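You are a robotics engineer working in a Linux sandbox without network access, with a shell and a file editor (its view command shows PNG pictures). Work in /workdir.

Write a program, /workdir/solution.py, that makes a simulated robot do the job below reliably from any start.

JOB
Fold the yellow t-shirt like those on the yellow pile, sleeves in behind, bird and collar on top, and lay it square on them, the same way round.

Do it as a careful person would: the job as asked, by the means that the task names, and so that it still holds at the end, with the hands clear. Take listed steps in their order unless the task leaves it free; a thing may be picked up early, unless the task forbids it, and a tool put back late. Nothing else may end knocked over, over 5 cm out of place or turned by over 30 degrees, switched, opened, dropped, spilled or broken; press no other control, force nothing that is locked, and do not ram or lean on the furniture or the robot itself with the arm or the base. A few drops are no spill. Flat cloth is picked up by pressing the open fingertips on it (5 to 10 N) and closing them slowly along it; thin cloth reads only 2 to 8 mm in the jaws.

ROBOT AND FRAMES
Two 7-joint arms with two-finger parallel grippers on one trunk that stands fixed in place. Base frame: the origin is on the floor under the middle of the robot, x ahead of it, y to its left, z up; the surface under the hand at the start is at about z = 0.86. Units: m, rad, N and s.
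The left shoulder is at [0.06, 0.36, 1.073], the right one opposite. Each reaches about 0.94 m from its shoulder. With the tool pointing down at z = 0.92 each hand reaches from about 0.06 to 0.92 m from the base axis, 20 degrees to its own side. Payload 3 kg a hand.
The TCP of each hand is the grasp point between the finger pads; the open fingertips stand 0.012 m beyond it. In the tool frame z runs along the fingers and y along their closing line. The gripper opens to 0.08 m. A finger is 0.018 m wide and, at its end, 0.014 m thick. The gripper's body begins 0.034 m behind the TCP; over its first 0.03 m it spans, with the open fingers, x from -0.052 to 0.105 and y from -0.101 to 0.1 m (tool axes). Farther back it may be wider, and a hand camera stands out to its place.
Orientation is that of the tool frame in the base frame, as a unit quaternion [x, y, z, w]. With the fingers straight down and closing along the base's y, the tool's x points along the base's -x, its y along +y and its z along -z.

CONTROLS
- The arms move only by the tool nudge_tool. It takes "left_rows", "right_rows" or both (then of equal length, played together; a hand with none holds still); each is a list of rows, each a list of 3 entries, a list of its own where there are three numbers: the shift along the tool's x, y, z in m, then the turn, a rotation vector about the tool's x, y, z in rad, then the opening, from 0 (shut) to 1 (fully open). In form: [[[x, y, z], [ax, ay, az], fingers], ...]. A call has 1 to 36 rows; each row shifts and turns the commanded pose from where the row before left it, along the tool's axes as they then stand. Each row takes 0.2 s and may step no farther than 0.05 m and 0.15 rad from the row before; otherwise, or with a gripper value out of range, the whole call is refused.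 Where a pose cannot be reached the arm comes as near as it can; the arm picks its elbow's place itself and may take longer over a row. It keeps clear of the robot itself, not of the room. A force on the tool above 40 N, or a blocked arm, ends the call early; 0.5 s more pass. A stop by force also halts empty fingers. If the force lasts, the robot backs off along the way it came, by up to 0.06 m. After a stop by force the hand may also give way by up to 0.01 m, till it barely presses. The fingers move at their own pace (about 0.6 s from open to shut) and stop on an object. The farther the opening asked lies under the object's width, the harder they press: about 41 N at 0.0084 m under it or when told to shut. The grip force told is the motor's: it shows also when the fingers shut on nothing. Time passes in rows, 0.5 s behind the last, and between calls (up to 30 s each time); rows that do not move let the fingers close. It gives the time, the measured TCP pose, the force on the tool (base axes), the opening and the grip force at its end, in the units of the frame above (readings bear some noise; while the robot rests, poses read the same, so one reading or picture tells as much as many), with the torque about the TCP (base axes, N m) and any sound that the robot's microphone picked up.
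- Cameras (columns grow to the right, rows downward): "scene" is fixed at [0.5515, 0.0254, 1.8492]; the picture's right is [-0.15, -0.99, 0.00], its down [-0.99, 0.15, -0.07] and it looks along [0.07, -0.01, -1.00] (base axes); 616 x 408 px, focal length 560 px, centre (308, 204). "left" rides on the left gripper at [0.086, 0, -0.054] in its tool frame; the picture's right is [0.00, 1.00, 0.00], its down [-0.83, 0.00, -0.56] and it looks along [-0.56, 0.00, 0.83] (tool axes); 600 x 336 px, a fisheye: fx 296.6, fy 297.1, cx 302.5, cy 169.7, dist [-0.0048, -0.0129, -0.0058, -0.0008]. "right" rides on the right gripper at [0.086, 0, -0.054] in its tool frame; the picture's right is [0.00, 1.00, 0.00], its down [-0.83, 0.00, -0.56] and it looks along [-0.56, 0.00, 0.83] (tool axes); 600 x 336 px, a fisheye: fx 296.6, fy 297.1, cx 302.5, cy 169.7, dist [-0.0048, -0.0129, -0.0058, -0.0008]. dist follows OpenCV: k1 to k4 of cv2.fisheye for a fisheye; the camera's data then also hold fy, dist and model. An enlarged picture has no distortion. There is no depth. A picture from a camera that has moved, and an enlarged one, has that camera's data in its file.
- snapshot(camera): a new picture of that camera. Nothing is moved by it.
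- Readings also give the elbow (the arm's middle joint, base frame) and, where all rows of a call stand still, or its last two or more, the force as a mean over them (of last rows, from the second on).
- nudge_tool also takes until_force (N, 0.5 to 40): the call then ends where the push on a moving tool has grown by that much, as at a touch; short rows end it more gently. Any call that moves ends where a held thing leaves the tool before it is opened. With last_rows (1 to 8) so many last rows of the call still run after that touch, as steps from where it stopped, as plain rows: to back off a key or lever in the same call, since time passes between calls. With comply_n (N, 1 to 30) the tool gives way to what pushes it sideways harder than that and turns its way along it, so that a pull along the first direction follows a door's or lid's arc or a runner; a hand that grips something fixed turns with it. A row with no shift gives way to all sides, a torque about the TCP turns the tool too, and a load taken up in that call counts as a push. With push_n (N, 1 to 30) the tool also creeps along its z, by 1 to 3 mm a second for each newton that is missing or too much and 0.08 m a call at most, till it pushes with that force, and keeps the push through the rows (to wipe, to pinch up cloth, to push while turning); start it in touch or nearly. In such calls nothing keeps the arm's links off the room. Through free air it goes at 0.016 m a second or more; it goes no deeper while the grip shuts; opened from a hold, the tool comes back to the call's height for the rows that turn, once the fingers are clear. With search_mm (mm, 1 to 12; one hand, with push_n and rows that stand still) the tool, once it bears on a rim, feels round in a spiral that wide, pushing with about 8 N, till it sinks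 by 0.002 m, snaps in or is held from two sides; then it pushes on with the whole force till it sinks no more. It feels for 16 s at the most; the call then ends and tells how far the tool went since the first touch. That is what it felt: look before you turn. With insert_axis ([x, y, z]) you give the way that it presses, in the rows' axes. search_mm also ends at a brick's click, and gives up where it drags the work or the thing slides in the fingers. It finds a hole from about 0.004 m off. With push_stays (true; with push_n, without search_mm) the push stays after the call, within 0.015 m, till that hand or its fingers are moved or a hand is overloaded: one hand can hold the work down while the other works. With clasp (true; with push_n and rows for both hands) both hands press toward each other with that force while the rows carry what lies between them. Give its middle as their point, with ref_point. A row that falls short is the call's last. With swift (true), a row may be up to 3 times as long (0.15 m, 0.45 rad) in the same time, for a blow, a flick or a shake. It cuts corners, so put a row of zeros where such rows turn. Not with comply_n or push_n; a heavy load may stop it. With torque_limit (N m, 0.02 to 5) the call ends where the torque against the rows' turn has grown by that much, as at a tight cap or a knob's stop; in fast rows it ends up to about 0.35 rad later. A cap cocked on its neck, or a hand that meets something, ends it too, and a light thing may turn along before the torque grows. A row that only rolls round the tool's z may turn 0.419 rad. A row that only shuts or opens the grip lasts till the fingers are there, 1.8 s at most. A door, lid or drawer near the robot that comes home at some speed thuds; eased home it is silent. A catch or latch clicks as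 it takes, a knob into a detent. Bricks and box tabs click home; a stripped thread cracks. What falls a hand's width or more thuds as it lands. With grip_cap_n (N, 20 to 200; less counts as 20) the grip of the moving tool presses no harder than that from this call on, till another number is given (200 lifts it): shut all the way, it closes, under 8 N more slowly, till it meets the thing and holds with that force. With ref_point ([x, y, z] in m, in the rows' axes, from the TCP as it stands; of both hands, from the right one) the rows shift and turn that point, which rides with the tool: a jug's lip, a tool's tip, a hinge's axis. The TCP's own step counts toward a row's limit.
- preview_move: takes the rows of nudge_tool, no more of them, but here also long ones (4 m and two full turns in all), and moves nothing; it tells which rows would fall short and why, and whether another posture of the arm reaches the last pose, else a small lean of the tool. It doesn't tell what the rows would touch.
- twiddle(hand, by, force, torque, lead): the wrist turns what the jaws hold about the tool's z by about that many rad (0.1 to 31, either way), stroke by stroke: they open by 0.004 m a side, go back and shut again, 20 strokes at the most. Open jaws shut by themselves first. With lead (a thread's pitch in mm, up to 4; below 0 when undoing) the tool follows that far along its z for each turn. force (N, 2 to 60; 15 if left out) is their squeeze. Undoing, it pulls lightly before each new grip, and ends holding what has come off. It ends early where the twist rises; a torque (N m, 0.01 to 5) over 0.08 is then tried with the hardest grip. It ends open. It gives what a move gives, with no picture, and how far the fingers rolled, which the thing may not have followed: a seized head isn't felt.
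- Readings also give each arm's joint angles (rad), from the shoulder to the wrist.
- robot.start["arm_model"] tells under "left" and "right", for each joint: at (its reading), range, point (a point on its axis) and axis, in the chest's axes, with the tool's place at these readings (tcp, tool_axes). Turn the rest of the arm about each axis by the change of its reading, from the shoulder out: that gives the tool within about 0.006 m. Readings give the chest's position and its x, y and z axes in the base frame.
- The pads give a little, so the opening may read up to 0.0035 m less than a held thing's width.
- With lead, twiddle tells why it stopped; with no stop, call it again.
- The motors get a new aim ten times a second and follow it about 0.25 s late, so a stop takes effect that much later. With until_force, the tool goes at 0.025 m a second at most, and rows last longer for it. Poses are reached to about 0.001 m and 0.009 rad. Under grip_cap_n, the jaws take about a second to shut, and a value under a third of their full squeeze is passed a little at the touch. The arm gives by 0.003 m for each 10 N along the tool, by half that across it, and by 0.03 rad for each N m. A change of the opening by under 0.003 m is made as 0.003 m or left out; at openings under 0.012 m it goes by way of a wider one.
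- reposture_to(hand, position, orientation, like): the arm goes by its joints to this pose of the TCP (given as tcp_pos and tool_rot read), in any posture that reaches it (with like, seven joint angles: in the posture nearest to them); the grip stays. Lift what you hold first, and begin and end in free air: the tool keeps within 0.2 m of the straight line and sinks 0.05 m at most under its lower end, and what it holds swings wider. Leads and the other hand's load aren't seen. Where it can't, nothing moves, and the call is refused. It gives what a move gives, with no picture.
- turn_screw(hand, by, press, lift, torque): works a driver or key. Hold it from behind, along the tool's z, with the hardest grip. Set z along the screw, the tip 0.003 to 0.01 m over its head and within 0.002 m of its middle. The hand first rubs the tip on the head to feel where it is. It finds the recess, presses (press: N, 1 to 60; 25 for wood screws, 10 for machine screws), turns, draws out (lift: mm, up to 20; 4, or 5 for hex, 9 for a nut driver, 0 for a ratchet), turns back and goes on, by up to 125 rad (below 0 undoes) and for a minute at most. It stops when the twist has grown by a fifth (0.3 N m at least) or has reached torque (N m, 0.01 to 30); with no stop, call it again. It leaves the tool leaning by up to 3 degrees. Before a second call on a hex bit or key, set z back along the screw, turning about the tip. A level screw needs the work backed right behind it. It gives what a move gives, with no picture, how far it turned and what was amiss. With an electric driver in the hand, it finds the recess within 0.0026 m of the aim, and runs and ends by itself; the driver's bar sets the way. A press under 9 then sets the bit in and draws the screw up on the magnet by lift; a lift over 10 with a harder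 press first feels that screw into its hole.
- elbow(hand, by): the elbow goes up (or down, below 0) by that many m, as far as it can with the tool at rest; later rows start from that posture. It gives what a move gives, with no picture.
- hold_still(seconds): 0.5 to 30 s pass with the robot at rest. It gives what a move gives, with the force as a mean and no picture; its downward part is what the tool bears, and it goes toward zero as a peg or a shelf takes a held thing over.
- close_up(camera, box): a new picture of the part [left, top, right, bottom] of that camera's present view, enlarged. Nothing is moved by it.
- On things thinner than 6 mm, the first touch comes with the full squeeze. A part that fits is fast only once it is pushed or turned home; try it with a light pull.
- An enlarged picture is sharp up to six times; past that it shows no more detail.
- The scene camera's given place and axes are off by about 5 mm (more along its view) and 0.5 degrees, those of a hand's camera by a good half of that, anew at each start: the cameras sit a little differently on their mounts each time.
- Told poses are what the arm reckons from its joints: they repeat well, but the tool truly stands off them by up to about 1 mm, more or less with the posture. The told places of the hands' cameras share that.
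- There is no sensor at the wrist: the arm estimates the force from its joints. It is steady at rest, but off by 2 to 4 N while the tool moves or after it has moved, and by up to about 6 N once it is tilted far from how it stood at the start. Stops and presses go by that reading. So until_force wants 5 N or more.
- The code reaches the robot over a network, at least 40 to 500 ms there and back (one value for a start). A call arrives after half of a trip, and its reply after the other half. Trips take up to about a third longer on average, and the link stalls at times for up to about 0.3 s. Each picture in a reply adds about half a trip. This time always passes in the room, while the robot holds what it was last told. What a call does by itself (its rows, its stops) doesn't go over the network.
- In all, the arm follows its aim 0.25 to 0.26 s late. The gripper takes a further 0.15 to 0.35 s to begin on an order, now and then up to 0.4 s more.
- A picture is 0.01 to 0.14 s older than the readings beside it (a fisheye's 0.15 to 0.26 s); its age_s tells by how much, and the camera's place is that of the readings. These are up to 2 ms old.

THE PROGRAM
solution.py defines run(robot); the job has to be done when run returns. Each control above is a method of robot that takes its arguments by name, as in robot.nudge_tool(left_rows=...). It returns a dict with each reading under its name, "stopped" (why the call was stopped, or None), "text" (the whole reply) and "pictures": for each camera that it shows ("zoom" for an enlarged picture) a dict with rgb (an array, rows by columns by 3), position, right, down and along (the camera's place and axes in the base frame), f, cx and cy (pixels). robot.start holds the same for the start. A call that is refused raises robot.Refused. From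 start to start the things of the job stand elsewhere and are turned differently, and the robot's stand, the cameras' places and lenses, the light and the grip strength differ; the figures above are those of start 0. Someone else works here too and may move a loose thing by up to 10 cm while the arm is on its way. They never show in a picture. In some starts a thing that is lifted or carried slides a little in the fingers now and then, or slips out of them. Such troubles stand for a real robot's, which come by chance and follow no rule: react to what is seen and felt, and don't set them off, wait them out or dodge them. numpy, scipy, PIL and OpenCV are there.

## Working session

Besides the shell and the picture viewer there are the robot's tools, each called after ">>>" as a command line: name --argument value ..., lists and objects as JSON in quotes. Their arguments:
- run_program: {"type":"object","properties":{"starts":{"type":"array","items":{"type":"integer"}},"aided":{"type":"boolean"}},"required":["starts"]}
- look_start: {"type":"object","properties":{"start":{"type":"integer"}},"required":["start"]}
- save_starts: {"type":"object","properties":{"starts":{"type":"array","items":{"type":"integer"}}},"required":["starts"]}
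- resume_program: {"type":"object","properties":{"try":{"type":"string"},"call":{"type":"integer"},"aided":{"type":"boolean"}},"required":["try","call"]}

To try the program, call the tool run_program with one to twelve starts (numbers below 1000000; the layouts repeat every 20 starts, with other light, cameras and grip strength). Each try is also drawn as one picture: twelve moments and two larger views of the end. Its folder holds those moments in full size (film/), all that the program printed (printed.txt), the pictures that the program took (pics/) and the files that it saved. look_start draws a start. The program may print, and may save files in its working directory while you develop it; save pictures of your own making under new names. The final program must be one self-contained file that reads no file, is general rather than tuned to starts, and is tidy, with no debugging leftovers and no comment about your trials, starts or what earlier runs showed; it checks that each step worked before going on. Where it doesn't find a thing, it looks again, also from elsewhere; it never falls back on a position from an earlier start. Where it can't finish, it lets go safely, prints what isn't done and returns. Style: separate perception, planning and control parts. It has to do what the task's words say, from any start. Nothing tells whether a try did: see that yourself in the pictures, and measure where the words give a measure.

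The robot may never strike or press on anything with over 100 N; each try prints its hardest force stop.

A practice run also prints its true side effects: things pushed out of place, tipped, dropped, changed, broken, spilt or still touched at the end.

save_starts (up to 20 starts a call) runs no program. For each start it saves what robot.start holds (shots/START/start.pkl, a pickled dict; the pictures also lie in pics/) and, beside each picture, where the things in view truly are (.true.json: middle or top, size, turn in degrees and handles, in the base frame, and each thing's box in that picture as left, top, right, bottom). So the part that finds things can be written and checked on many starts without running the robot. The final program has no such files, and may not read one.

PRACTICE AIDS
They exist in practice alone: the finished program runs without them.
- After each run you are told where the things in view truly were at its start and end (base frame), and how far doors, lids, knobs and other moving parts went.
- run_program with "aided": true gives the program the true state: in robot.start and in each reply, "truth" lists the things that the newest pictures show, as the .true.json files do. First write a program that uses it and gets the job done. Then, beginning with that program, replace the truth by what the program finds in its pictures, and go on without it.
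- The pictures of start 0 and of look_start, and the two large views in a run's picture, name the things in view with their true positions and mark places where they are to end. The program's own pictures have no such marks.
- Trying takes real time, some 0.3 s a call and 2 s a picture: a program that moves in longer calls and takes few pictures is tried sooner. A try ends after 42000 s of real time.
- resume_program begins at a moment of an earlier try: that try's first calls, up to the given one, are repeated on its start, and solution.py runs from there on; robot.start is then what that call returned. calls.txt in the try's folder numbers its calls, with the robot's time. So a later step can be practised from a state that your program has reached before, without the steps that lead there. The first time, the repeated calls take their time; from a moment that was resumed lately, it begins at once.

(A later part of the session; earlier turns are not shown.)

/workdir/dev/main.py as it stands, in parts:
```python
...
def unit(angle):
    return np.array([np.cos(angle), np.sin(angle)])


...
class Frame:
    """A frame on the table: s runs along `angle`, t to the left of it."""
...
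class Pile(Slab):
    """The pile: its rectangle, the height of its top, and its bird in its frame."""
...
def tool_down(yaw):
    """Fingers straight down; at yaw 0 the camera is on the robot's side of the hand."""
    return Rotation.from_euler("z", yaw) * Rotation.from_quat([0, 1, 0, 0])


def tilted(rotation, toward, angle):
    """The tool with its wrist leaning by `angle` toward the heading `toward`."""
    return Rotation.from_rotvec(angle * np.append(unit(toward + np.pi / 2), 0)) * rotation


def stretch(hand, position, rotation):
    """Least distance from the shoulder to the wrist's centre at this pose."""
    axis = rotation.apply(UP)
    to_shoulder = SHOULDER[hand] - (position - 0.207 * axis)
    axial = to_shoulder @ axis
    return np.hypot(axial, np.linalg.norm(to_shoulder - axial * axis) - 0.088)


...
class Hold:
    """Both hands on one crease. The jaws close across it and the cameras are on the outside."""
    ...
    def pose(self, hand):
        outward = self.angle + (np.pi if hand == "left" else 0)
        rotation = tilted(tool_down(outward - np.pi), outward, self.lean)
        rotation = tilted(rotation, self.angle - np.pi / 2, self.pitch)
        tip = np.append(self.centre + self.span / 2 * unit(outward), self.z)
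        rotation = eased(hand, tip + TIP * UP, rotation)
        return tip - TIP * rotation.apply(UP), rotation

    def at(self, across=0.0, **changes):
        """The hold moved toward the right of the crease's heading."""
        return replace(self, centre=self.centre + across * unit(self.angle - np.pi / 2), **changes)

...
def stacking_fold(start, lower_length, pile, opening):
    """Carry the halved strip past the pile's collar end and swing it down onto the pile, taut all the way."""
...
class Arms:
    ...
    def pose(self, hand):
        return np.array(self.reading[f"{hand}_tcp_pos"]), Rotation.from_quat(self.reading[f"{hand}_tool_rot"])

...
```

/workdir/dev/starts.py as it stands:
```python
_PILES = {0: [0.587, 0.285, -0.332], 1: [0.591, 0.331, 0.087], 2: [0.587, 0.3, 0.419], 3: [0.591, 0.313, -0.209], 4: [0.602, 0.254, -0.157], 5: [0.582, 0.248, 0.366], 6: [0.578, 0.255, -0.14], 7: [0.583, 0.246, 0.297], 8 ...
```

View /tmp/m.png

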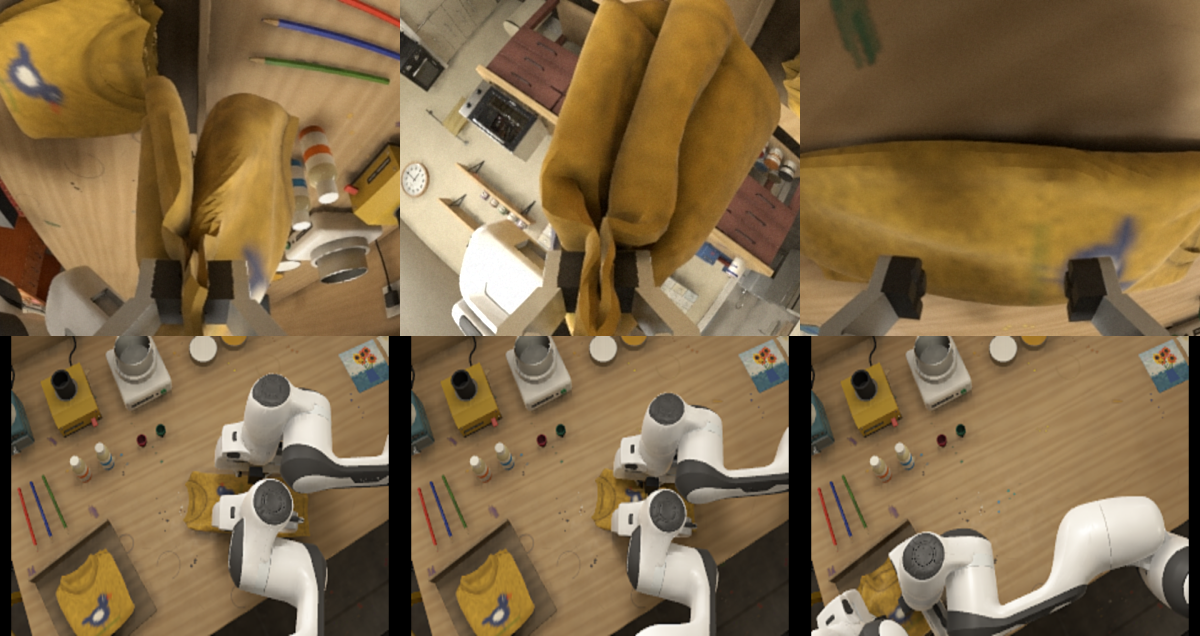

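```bash
cd /workdir; grep -n -B14 -A16 "mismatch" runs/015_start101/log.txt | grep -v " Q \|TRUTH" | sed -n '/strip/,$p' | grep "nudge\|##" | sed 's/real=[0-9]*//; s/\[0\.[0-9]*, -\?0\.[0-9]*, /[/g' | cut -c1-150 | head -16; cat > dev/needpitch.py <<'E'
import sys; sys.path.insert(0,'dev')
import numpy as np, main as M
from dataclasses import replace
exec(open('dev/starts.py').read())
def ideal(h,hand):
    outward=h.angle+(np.pi if hand=='left' else 0)
    r=M.tilted(M.tilted(M.tool_down(outward-np.pi),outward,h.lean),h.angle-np.pi/2,h.pitch)
    return np.append(h.centre+h.span/2*M.unit(outward),h.z)+M.TIP*M.UP,r
def need(h):
    for p in np.arange(h.pitch,1.5,0.02):
        g=h.at(0.02*(np.sin(p)-np.sin(h.pitch)),pitch=p)
        if M.stretch('right',*ideal(g,'right'))<0.708: break
    return p
for n,(x,y,a) in sorted((n,v[:3]) for n,v in _PILES.items()):
    pile=M.Pile(M.Frame(np.array([x,y]),a),0.172,0.158,0.905,None,None,0)
    fo=M.stacking_fold(M.Hold(np.array([.6,-.1]),-1.2,0.115,0.868,0.13),0.17,pile,0.052)
    print(n,np.round([x,y,a],2),'lean now %.2f'%np.arccos(-fo.lift[-1].pose('right')[1].apply(M.UP)[2]),'pitch needed',np.round([need(h) for h in [fo.lift[-1]]+fo.drape],2))
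E
python dev/needpitch.py
```

```text
176-## strip Slab(frame=Frame(origin=array([ 0.612 , -0.1243]), angle=1.0318), length=0.3432, width=0.1533) (Hold(centre=array([ 0.6105, -0.1281]), an
181-82 nudge_tool {'left_rows': 4}  t=147.9 l [0.9297] Fz0.9 w0.0517 r [0.9301] Fz-0.1 w0.0517
185:## mismatch 0.0041
188:## mismatch 0.0
189-85 nudge_tool {'left_rows': 3}  t=149.7 l [0.8877] Fz2.4 w0.0517 r [0.8883] Fz0.5 w0.0517
191-86 nudge_tool {'left_rows': 9, 'push_n': 8}  t=152.1 l [0.8781] Fz3.6 w0.0517 r [0.8763] Fz7.9 w0.0513
193-87 nudge_tool {'left_rows': 9, 'push_n': 8}  t=154.5 l [0.8775] Fz7.7 w0.0517 r [0.8763] Fz7.0 w0.0513
195-## REFUSED nudge_tool None None the controller broke the call off; the robot may have moved
196-88 nudge_tool {'left_rows': 1}  t=166.5 l [0.8781] Fz4.1 w0.0068 r [0.8766] Fz1.1 w0.0065
198-89 nudge_tool {'left_rows': 1}  t=167.9 l [0.8779] Fz4.5 w0.0346 r [0.8765] Fz1.7 w0.0346
200-90 nudge_tool {'left_rows': 6}  t=169.7 l [1.0292] Fz1.6 w0.0350 r [1.0297] Fz-1.6 w0.0346
215-## look Frame(origin=array([ 0.5168, -0.2781]), angle=1.0208) [[74, 84, 75, 78, 80], [75, 78, 76, 73, 71]]
216-## strip Slab(frame=Frame(origin=array([ 0.6096, -0.1231]), angle=1.0216), length=0.3177, width=0.1541) (Hold(centre=array([ 0.6038, -0.136 ]), an
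221-99 nudge_tool {'left_rows': 4}  t=186.5 l [0.9309] Fz3.1 w0.0517 r [0.9306] Fz-0.7 w0.0517
225:## mismatch 0.0
228:## mismatch 0.0001
0 [ 0.59  0.28 -0.33] lean now 0.44 pitch needed [0.22 0.14 0.21 0.4  0.4  0.4  0.4  0.4 ]
1 [0.59 0.33 0.09] lean now 1.03 pitch needed [0.94 0.9  0.53 0.4  0.4  0.4  0.4  0.4 ]
2 [0.59 0.3  0.42] lean now 0.95 pitch needed [0.98 0.94 0.55 0.4  0.4  0.4  0.4  0.4 ]
3 [ 0.59  0.31 -0.21] lean now 0.65 pitch needed [0.54 0.48 0.25 0.4  0.4  0.4  0.4  0.4 ]
4 [ 0.6   0.25 -0.16] lean now 0.52 pitch needed [0.32 0.26 0.21 0.4  0.4  0.4  0.4  0.4 ]
5 [0.58 0.25 0.37] lean now 0.80 pitch needed [0.58 0.54 0.29 0.4  0.4  0.4  0.4  0.4 ]
6 [ 0.58  0.26 -0.14] lean now 0.45 pitch needed [0.22 0.14 0.21 0.4  0.4  0.4  0.4  0.4 ]
7 [0.58 0.25 0.3 ] lean now 0.75 pitch needed [0.52 0.48 0.25 0.4  0.4  0.4  0.4  0.4 ]
8 [0.6  0.32 0.17] lean now 1.01 pitch needed [0.98 0.94 0.55 0.4  0.4  0.4  0.4  0.4 ]
9 [0.56 0.3  0.02] lean now 0.67 pitch needed [0.48 0.44 0.21 0.4  0.4  0.4  0.4  0.4 ]
10 [0.55 0.23 0.02] lean now 0.41 pitch needed [0.14 0.08 0.21 0.4  0.4  0.4  0.4  0.4 ]
11 [0.55 0.29 0.17] lean now 0.66 pitch needed [0.46 0.4  0.21 0.4  0.4  0.4  0.4  0.4 ]
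12 [0.58 0.32 0.14] lean now 1.02 pitch needed [0.82 0.78 0.47 0.4  0.4  0.4  0.4  0.4 ]
13 [0.61 0.28 0.07] lean now 0.86 pitch needed [0.66 0.62 0.35 0.4  0.4  0.4  0.4  0.4 ]
14 [ 0.58  0.3  -0.16] lean now 0.61 pitch needed [0.46 0.4  0.21 0.4  0.4  0.4  0.4  0.4 ]
15 [0.59 0.27 0.23] lean now 0.87 pitch needed [0.64 0.6  0.33 0.4  0.4  0.4  0.4  0.4 ]
16 [0.59 0.25 0.3 ] lean now 0.81 pitch needed [0.58 0.54 0.29 0.4  0.4  0.4  0.4  0.4 ]
17 [0.6  0.29 0.14] lean now 0.94 pitch needed [0.72 0.68 0.39 0.4  0.4  0.4  0.4  0.4 ]
18 [0.58 0.3  0.24] lean now 0.97 pitch needed [0.74 0.68 0.41 0.4  0.4  0.4  0.4  0.4 ]
19 [0.58 0.28 0.05] lean now 0.68 pitch needed [0.48 0.42 0.21 0.4  0.4  0.4  0.4  0.4 ]
```

```bash
cd /workdir; ls; ls dev; wc -l dev/main.py; cmp dev/main.py solution.py && echo same; sed -n 1,420p dev/main.py
```

```text
dev
pics
runs
shots
solution.py
start0
build.sh
cachelooks.py
col.py
crop.py
e1.py
e2.py
e3.py
ends.py
endtab.py
expo.py
fake.py
final.py
fittest.py
fittest2.py
gain.py
hang.py
hangtab.py
lib0.py
lib1.py
lookout.py
looks.pkl
looks.py
main.py
main_v1.py
main_v2.py
main_v3.py
main_v4.py
main_v5.py
mont.py
needpitch.py
px.py
replay.py
seenin.py
seg122.py
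seqtest.py
starts.py
strips.py
summ.py
t1.py
t2.py
t3.py
t4.py
t5.py
twoviews.py
variants.py
wrap.py
wrap_v1.py
933 dev/main.py
same
"""Fold the flat yellow t-shirt like those on the pile and lay it square on them.

The shirt stays face up. Each of its three folds is made the same way: both hands pinch the
line of the crease, lift it, and drape the cloth so that the part beyond the crease ends up
underneath. The two sides are folded on the table, and the lower half on the pile itself.
"""
from dataclasses import dataclass, fields, replace

import cv2
import numpy as np
from scipy import ndimage, optimize
from scipy.spatial import cKDTree
from scipy.spatial.transform import Rotation

HANDS = ("left", "right")
UP = np.array([0.0, 0.0, 1.0])


class Trouble(Exception):
    """A step did not work."""


def unit(angle):
    return np.array([np.cos(angle), np.sin(angle)])


def heading(vector):
    return float(np.arctan2(vector[1], vector[0]))


def wrap(angle):
    return (angle + np.pi) % (2 * np.pi) - np.pi


def distance(a, b):
    return float(np.linalg.norm(np.subtract(a, b)))


@dataclass(frozen=True)
class Frame:
    """A frame on the table: s runs along `angle`, t to the left of it."""
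    origin: np.ndarray
    angle: float

    @property
    def axes(self):
        return np.array([unit(self.angle), unit(self.angle + np.pi / 2)])

    def world(self, st):
        return self.origin + np.asarray(st) @ self.axes

    def local(self, xy):
        return (np.asarray(xy) - self.origin) @ self.axes.T

    def moved(self, s, t, turn=0.0):
        return Frame(self.world([s, t]), self.angle + turn)


# ---------------------------------------------------------------- perception

CELL = 0.001
MAP_X = np.arange(0.28, 1.0, CELL)
MAP_Y = np.arange(-0.75, 0.75, CELL)
CAMERA_AXES = ("right", "down", "along")
MOUNT_SPREAD = np.array([0.003, 0.003, 0.006, 0.005, 0.005, 0.005, 0.01])   # shift, turn, lens scale


def project(picture, points):
    """Fisheye columns and rows of base-frame points; far outside the picture where out of view."""
    ray = np.asarray(points, float) - picture["position"]
    x, y, z = (ray @ np.asarray(picture[axis]) for axis in CAMERA_AXES)
    radius = np.hypot(x, y) + 1e-9
    angle = np.arctan2(radius, z)
    spread = angle * np.polyval([*picture["dist"][::-1], 1.0], angle ** 2)
    spread = np.where(angle < 1.0, spread, 10.0) / radius
    return picture["cx"] + picture["f"] * spread * x, picture["cy"] + picture["fy"] * spread * y


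def corrected(picture, error):
    """The picture with its camera's data put right by a mount error."""
    axes = np.array([picture[axis] for axis in CAMERA_AXES])
    turned = Rotation.from_rotvec(error[3:6]).as_matrix().T @ axes
    return {**picture, **dict(zip(CAMERA_AXES, turned)), "position": picture["position"] + error[:3] @ axes,
            "f": picture["f"] * (1 + error[6]), "fy": picture["fy"] * (1 + error[6])}


def calibrate(sightings, height_spread):
    """A camera's mount error from (view, map place) sightings of one mark.

    Also gives the mark's position and the worst miss in pixels.
    """
    marks = [np.append(place, view.z) for view, place in sightings]

    def misses(p):
        return np.concatenate([np.subtract(project(corrected(view.picture, p[:7] * MOUNT_SPREAD), p[7:]),
                                           project(view.picture, mark))
                               for (view, _), mark in zip(sightings, marks)])

    best = optimize.least_squares(lambda p: np.r_[misses(p) / 0.4, p[:7], (p[9] - marks[0][2]) / height_spread],
                                  np.r_[np.zeros(7), marks[0]]).x
    return best[:7] * MOUNT_SPREAD, best[7:], np.abs(misses(best)).max()


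def clear_pixels(picture, jaws_open):
    """The pixels of a hand camera's picture that its own fingers leave free."""
    clear = np.ones(picture["rgb"].shape[:2], np.uint8)
    inner = 88 if jaws_open else 0
    finger = np.array([[inner, 58], [175, 58], [250, 175], [inner, 175]])
    for side in (1, -1):
        cv2.fillPoly(clear, [np.int32(finger * [side, 1] + [picture["cx"], picture["cy"]])], 0)
    return clear


@dataclass
class Blob:
    """A connected region on the table, as seen from above."""
    outline: np.ndarray
    centre: np.ndarray
    area: float
    whole: bool
    bird: "Blob | None" = None


class TopView:
    """A picture redrawn as a map of the level plane at height z, sorted into cloth and print."""

    def __init__(self, picture, z, jaws_open=True):
        self.picture, self.z = picture, z
        x, y = np.meshgrid(MAP_X, MAP_Y, indexing="ij")
        u, v = (c.astype(np.float32) for c in project(picture, np.stack([x, y, np.full_like(x, z)], -1)))
        self.seen = cv2.remap(clear_pixels(picture, jaws_open), u, v, cv2.INTER_NEAREST) > 0
        smooth = cv2.GaussianBlur(picture["rgb"].astype(np.float32), (0, 0), 0.8) + 1.0
        red, green, blue = np.moveaxis(cv2.remap(smooth, u, v, cv2.INTER_LINEAR, borderValue=(1, 1, 1)), -1, 0)
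        burnt = green > 250         # overexposure makes cloth and wood alike look paler
        warm = self.seen & (green > 0.6 * red) & ((green < 0.99 * red) | burnt) & (green > 25)
        paleness = blue / green
        wood = warm & ~burnt & (paleness > 0.55) & (paleness < 0.85)
        bare = np.median(paleness[wood]) if wood.any() else 0.7
        self.cloth = self.solid(warm & (paleness < bare - np.where(burnt, 0.06, 0.14)), 7)
        self.ink = self.solid(self.cloth & (paleness > bare + 0.03), 3)
        self.bluish = blue > 0.75 * red
        camera = picture["position"]
        self.steep = self.seen & (np.hypot(x - camera[0], y - camera[1]) < 1.3 * (camera[2] - z))

    @staticmethod
    def solid(mask, size):
        disc = cv2.getStructuringElement(cv2.MORPH_ELLIPSE, (size, size))
        closed = cv2.morphologyEx(mask.astype(np.uint8), cv2.MORPH_CLOSE, disc)
        return cv2.morphologyEx(ndimage.binary_fill_holes(closed).astype(np.uint8), cv2.MORPH_OPEN, disc) > 0

    def blobs(self, mask, least_area):
        corner = np.array([MAP_X[0], MAP_Y[0]])
        hidden = ~ndimage.binary_erosion(self.seen, iterations=3)
        count, labels, stats, centres = cv2.connectedComponentsWithStats(mask.astype(np.uint8))
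        for label in range(1, count):
            area = stats[label, cv2.CC_STAT_AREA] * CELL ** 2
            if area >= least_area:
                cells = labels == label
                contours = cv2.findContours(cells.astype(np.uint8), cv2.RETR_EXTERNAL, cv2.CHAIN_APPROX_NONE)[0]
                yield cells, Blob(corner + CELL * max(contours, key=len)[:, 0, ::-1], corner + CELL * centres[label][::-1],
                                  area, not (cells & hidden).any())

    def birds(self, within=True):
        """The printed birds, the largest first."""
        found = [blob for cells, blob in self.blobs(self.ink & within, 4e-4) if self.bluish[cells].mean() > 0.3]
        return sorted(found, key=lambda blob: -blob.area)

    def patches(self):
        """The pieces of yellow cloth, each with its bird if that shows."""
        return [replace(blob, bird=next(iter(self.birds(cells)), None)) for cells, blob in self.blobs(self.cloth, 0.008)]

    def mismatch(self, outline):
        """The share of the near view on both sides of an outline that is not as the outline has it."""
        inside = np.zeros(self.seen.shape, np.uint8)
        cv2.fillPoly(inside, [np.int32((outline - [MAP_X[0], MAP_Y[0]]) / CELL)[:, ::-1]], 1)
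        depth = CELL * (cv2.distanceTransform(inside, cv2.DIST_L2, 3) + cv2.distanceTransform(1 - inside, cv2.DIST_L2, 3))
        band = self.steep & (depth > 0.007) & (depth < 0.03)
        return float((self.cloth != inside)[band].mean()) if band.any() else 1.0


def fit_frame(parts, pivot, pivot_at):
    """The frame that lays model points on the outlines paired with them; points with no match are ignored.

    The search starts from all headings that put the model point `pivot` at the place `pivot_at`.
    """
    trees = [(points, cKDTree(outline)) for points, outline in parts]

    def posed(p):
        return Frame(pivot_at + p[:2], p[2]).moved(*-pivot)

    def cost(p):
        frame = posed(p)
        return sum(np.minimum(np.hypot(tree.query(frame.world(points))[0], 0.002), 0.01).sum() for points, tree in trees)

    start = min((np.array([0, 0, angle]) for angle in np.radians(np.arange(-180, 180, 3))), key=cost)
    simplex = start + np.vstack([np.zeros(3), np.diag([0.004, 0.004, 0.03])])
    return posed(optimize.minimize(cost, start, method="Nelder-Mead", options={"initial_simplex": simplex, "xatol": 2e-4}).x)


def fit_edge(along, across):
    """Robust straight line across = slope * along + offset."""
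    start = [0.0, np.median(across)]
    return optimize.least_squares(lambda p: p[0] * along + p[1] - across, start, loss="soft_l1", f_scale=0.002).x


@dataclass
class Pattern:
    """The spread-out shirt in its own frame: s from the hem to the collar, t from its middle."""
    outline: np.ndarray
    bird: np.ndarray
    bird_centre: np.ndarray
    bird_area: float

    @classmethod
    def measure(cls, patch):
        """The pattern of a patch; None unless that is as symmetric as a spread-out shirt."""
        points, tree = patch.outline[::4], cKDTree(patch.outline)

        def lopsidedness(p):
            frame = Frame(patch.centre, p[0]).moved(0, p[1])
            return tree.query(frame.world(frame.local(points) * [1, -1]))[0].mean()

        angles = heading(patch.bird.centre - patch.centre) + np.radians(np.arange(-40, 41))
        best = min(angles, key=lambda angle: lopsidedness([angle, 0]))
        fit = optimize.minimize(lopsidedness, [best, 0], method="Nelder-Mead",
                                options={"initial_simplex": [[best, 0], [best + 0.01, 0], [best, 0.002]], "xatol": 2e-4})
        if fit.fun > 0.004:
            return None
        frame = Frame(patch.centre, fit.x[0]).moved(0, fit.x[1])
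        s, t = frame.local(patch.outline).T
        frame = frame.moved(np.median(s[(s < 0) & (np.abs(t) < 0.08)]), 0)
        return cls(frame.local(patch.outline), frame.local(patch.bird.outline), frame.local(patch.bird.centre), patch.bird.area)

    @property
    def sleeve_reach(self):
        return np.abs(self.outline[:, 1]).max()

    def shoulder(self, t):
        """How far from the hem the top edge is at t."""
        return self.outline[np.abs(self.outline[:, 1] - t) < 0.003, 0].max()


@dataclass
class Shirt:
    """The shirt as it lies now."""
    pattern: Pattern
    frame: Frame
    outline: np.ndarray

    @classmethod
    def locate(cls, pattern, shape, patch):
        """The shirt, last seen in this shape, in a patch; None unless its front lies flat from hem to collar."""
        if patch.bird is None or patch.bird.area < 0.7 * pattern.bird_area:
            return None
        frame = fit_frame([(shape[::6], patch.outline), (pattern.bird[::3], patch.bird.outline)],
                          pattern.bird_centre, patch.bird.centre)
        ends = pattern.outline[np.abs(pattern.outline[:, 1]) < 0.045]
        gaps = cKDTree(patch.outline).query(frame.world(ends))[0]
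        return cls(pattern, frame, patch.outline) if np.percentile(gaps, 90) < 0.03 else None

    @property
    def shape(self):
        return self.frame.local(self.outline)

    def edge(self, side, s):
        """How far from the middle the cloth reaches on one side (1 left, -1 right) at s."""
        along, across = self.shape.T
        return (side * across[np.abs(along - s) < 0.004]).max(initial=0.0)


@dataclass
class Slab:
    """A roughly rectangular patch: a frame in its middle with s toward the collar, and its size."""
    frame: Frame
    length: float
    width: float

    @classmethod
    def measure(cls, outline, angle):
        """The rectangle of an outline whose s axis is near `angle`."""
        centre, _, turn = cv2.minAreaRect(np.float32(outline))
        frame = Frame(np.array(centre), angle + wrap(4 * (np.radians(turn) - angle)) / 4)
        for _ in range(2):
            s, t = frame.local(outline).T
            middle = (s > 0.7 * s.min()) & (s < 0.7 * s.max())
            left, right = (fit_edge(s[middle & (side * t > 0)], t[middle & (side * t > 0)]) for side in (1, -1))
            frame = frame.moved(0, (left[1] + right[1]) / 2, (left[0] + right[0]) / 2)
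        width = left[1] - right[1]
        s, t = frame.local(outline).T
        low = np.median(s[(s < 0) & (np.abs(t) < 0.35 * width)])
        high = np.percentile(s[(s > 0) & (np.abs(t) < 0.45 * width)], 90)
        return cls(frame.moved((low + high) / 2, 0), high - low, width)

    @property
    def corners(self):
        return self.frame.world(np.array([[1, 1], [1, -1], [-1, -1], [-1, 1]]) * [self.length / 2, self.width / 2])


@dataclass
class Pile(Slab):
    """The pile: its rectangle, the height of its top, and its bird in its frame."""
    top: float
    bird: np.ndarray
    bird_centre: np.ndarray
    bird_area: float

    @classmethod
    def seen_in(cls, view, near):
        """The pile nearest to a place in a view of its top; None unless it shows whole with its bird."""
        edges = [patch for patch in TopView(view.picture, view.z - 0.012).patches() if patch.whole and patch.bird]
        birds = view.birds()
        if not edges or not birds:
            return None
        patch = min(edges, key=lambda patch: distance(patch.centre, near))
        bird = min(birds, key=lambda bird: distance(bird.centre, patch.centre))
        slab = Slab.measure(patch.outline, heading(patch.centre - bird.centre))
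        frame = slab.frame
        return cls(frame, slab.length, slab.width, view.z, frame.local(bird.outline), frame.local(bird.centre), bird.area)

    def placed_by(self, view):
        """The pile where a view's nearest whole bird says it is; None if no such bird shows."""
        expected = self.frame.world(self.bird_centre)
        birds = [bird for bird in view.birds()
                 if bird.whole and 0.6 < bird.area / self.bird_area < 1.6 and distance(bird.centre, expected) < 0.16]
        if not birds:
            return None
        bird = min(birds, key=lambda bird: distance(bird.centre, expected))
        return replace(self, frame=fit_frame([(self.bird[::2], bird.outline)], self.bird_centre, bird.centre))

    def shift_to(self, other):
        return np.linalg.norm(other.corners - self.corners, axis=1).max()


def faults(packet, rims, pile):
    """What is not neat about the folded shirt on the pile, from its patch and its outlines seen over each side."""
    def overhangs(slab, outline):
        s, t = slab.frame.local(outline).T
        return np.array([s.max(), -s.min(), t.max(), -t.min()]) - np.repeat([slab.length, slab.width], 2) / 2

    own = Slab.measure(packet.outline, pile.frame.angle)
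    over_pile = overhangs(pile, packet.outline)
    bird = packet.bird
    checks = {
        "its edges are off the pile's": np.abs(over_pile).max() > 0.025,
        "its size is not the pile's": np.abs(over_pile[::2] + over_pile[1::2]).max() > 0.025,
        "something sticks out": overhangs(own, packet.outline).max() > 0.015,
        "something hangs over the pile's side": any(overhangs(pile, rim)[2:].max() > 0.025 for rim in rims),
        "its bird is creased or out of place": bird is None or bird.area < 0.85 * pile.bird_area
        or distance(pile.frame.local(bird.centre), pile.bird_centre) > 0.025,
    }
    return [fault for fault, found in checks.items() if found]


# ------------------------------------------------------------------ planning

TIP = 0.012                 # fingertips beyond the TCP
CAMERA_IN_TOOL = np.array([0.086, 0.0, -0.054])
SHOULDER = {"left": np.array([0.06, 0.36, 1.073]), "right": np.array([0.06, -0.36, 1.073])}
END_INSET = 0.02                # of a side crease's pinches from the hem and the shoulder
EDGE_INSET = 0.015              # of the waist's pinches from the folded edges
HEM_IN, TOP_IN = 0.005, 0.008   # of a side crease from the pile's edge; it rolls outward while the shirt hangs
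SLACK, TOE_IN = 0.024, 0.2      # of the hands while the halved strip hangs, which keeps its side flaps shut
PITCH = 0.4                     # lays a pinched crease over toward the outside
WORK_LINE = {1: ([0.688, -0.085], -0.87),       # middle and heading of the first crease, by its side, such
             -1: ([0.668, -0.165], -2.09)}      # that both arms reach all the creases that follow


def tool_down(yaw):
    """Fingers straight down; at yaw 0 the camera is on the robot's side of the hand."""
    return Rotation.from_euler("z", yaw) * Rotation.from_quat([0, 1, 0, 0])


def tilted(rotation, toward, angle):
    """The tool with its wrist leaning by `angle` toward the heading `toward`."""
    return Rotation.from_rotvec(angle * np.append(unit(toward + np.pi / 2), 0)) * rotation


def stretch(hand, position, rotation):
    """Least distance from the shoulder to the wrist's centre at this pose."""
    axis = rotation.apply(UP)
    to_shoulder = SHOULDER[hand] - (position - 0.207 * axis)
    axial = to_shoulder @ axis
    return np.hypot(axial, np.linalg.norm(to_shoulder - axial * axis) - 0.088)


def eased(hand, position, rotation):
    """The tool leaning toward its shoulder as little as the arm's reach needs."""
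    toward = heading(SHOULDER[hand] - position)
    for angle in np.arange(0, 0.8, 0.01):
        leaning = tilted(rotation, toward, angle)
        if stretch(hand, position, leaning) < 0.708:
            break
    return leaning


def look_pose(hand, target, height, yaw=0.0, tilt=0.16):
    """The pose whose camera faces a point from `height` above it; with more tilt it looks more steeply down."""
    rotation = tilted(tool_down(yaw), yaw, tilt)
    camera = target + height * np.append(-np.tan(0.5 - tilt) * unit(yaw), 1.0)
    position = camera - rotation.apply(CAMERA_IN_TOOL)
    return position, eased(hand, position, rotation)


def survey_poses(hand, mark):
    """Poses that show a mark from several sides and slants, and in several parts of the picture."""
    inward = -1 if hand == "left" else 1
    return [look_pose(hand, mark + [0, aside, 0], height, inward * yaw, tilt) for aside, height, yaw, tilt in (
        (0.14, 0.3, 0.0, 0.16), (-0.14, 0.3, 0.0, 0.16), (0.0, 0.26, 0.0, 0.42), (0.0, 0.22, 1.4, -0.25), (0.0, 0.26, 2.6, 0.16))]


@dataclass(frozen=True)
class Hold:
    """Both hands on one crease. The jaws close across it and the cameras are on the outside."""
    centre: np.ndarray
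    angle: float            # heading from the left hand to the right
    span: float
    z: float                # of the fingertips
    lean: float = 0.0       # wrists apart
    pitch: float = 0.0      # wrists toward the right of the crease's heading
```

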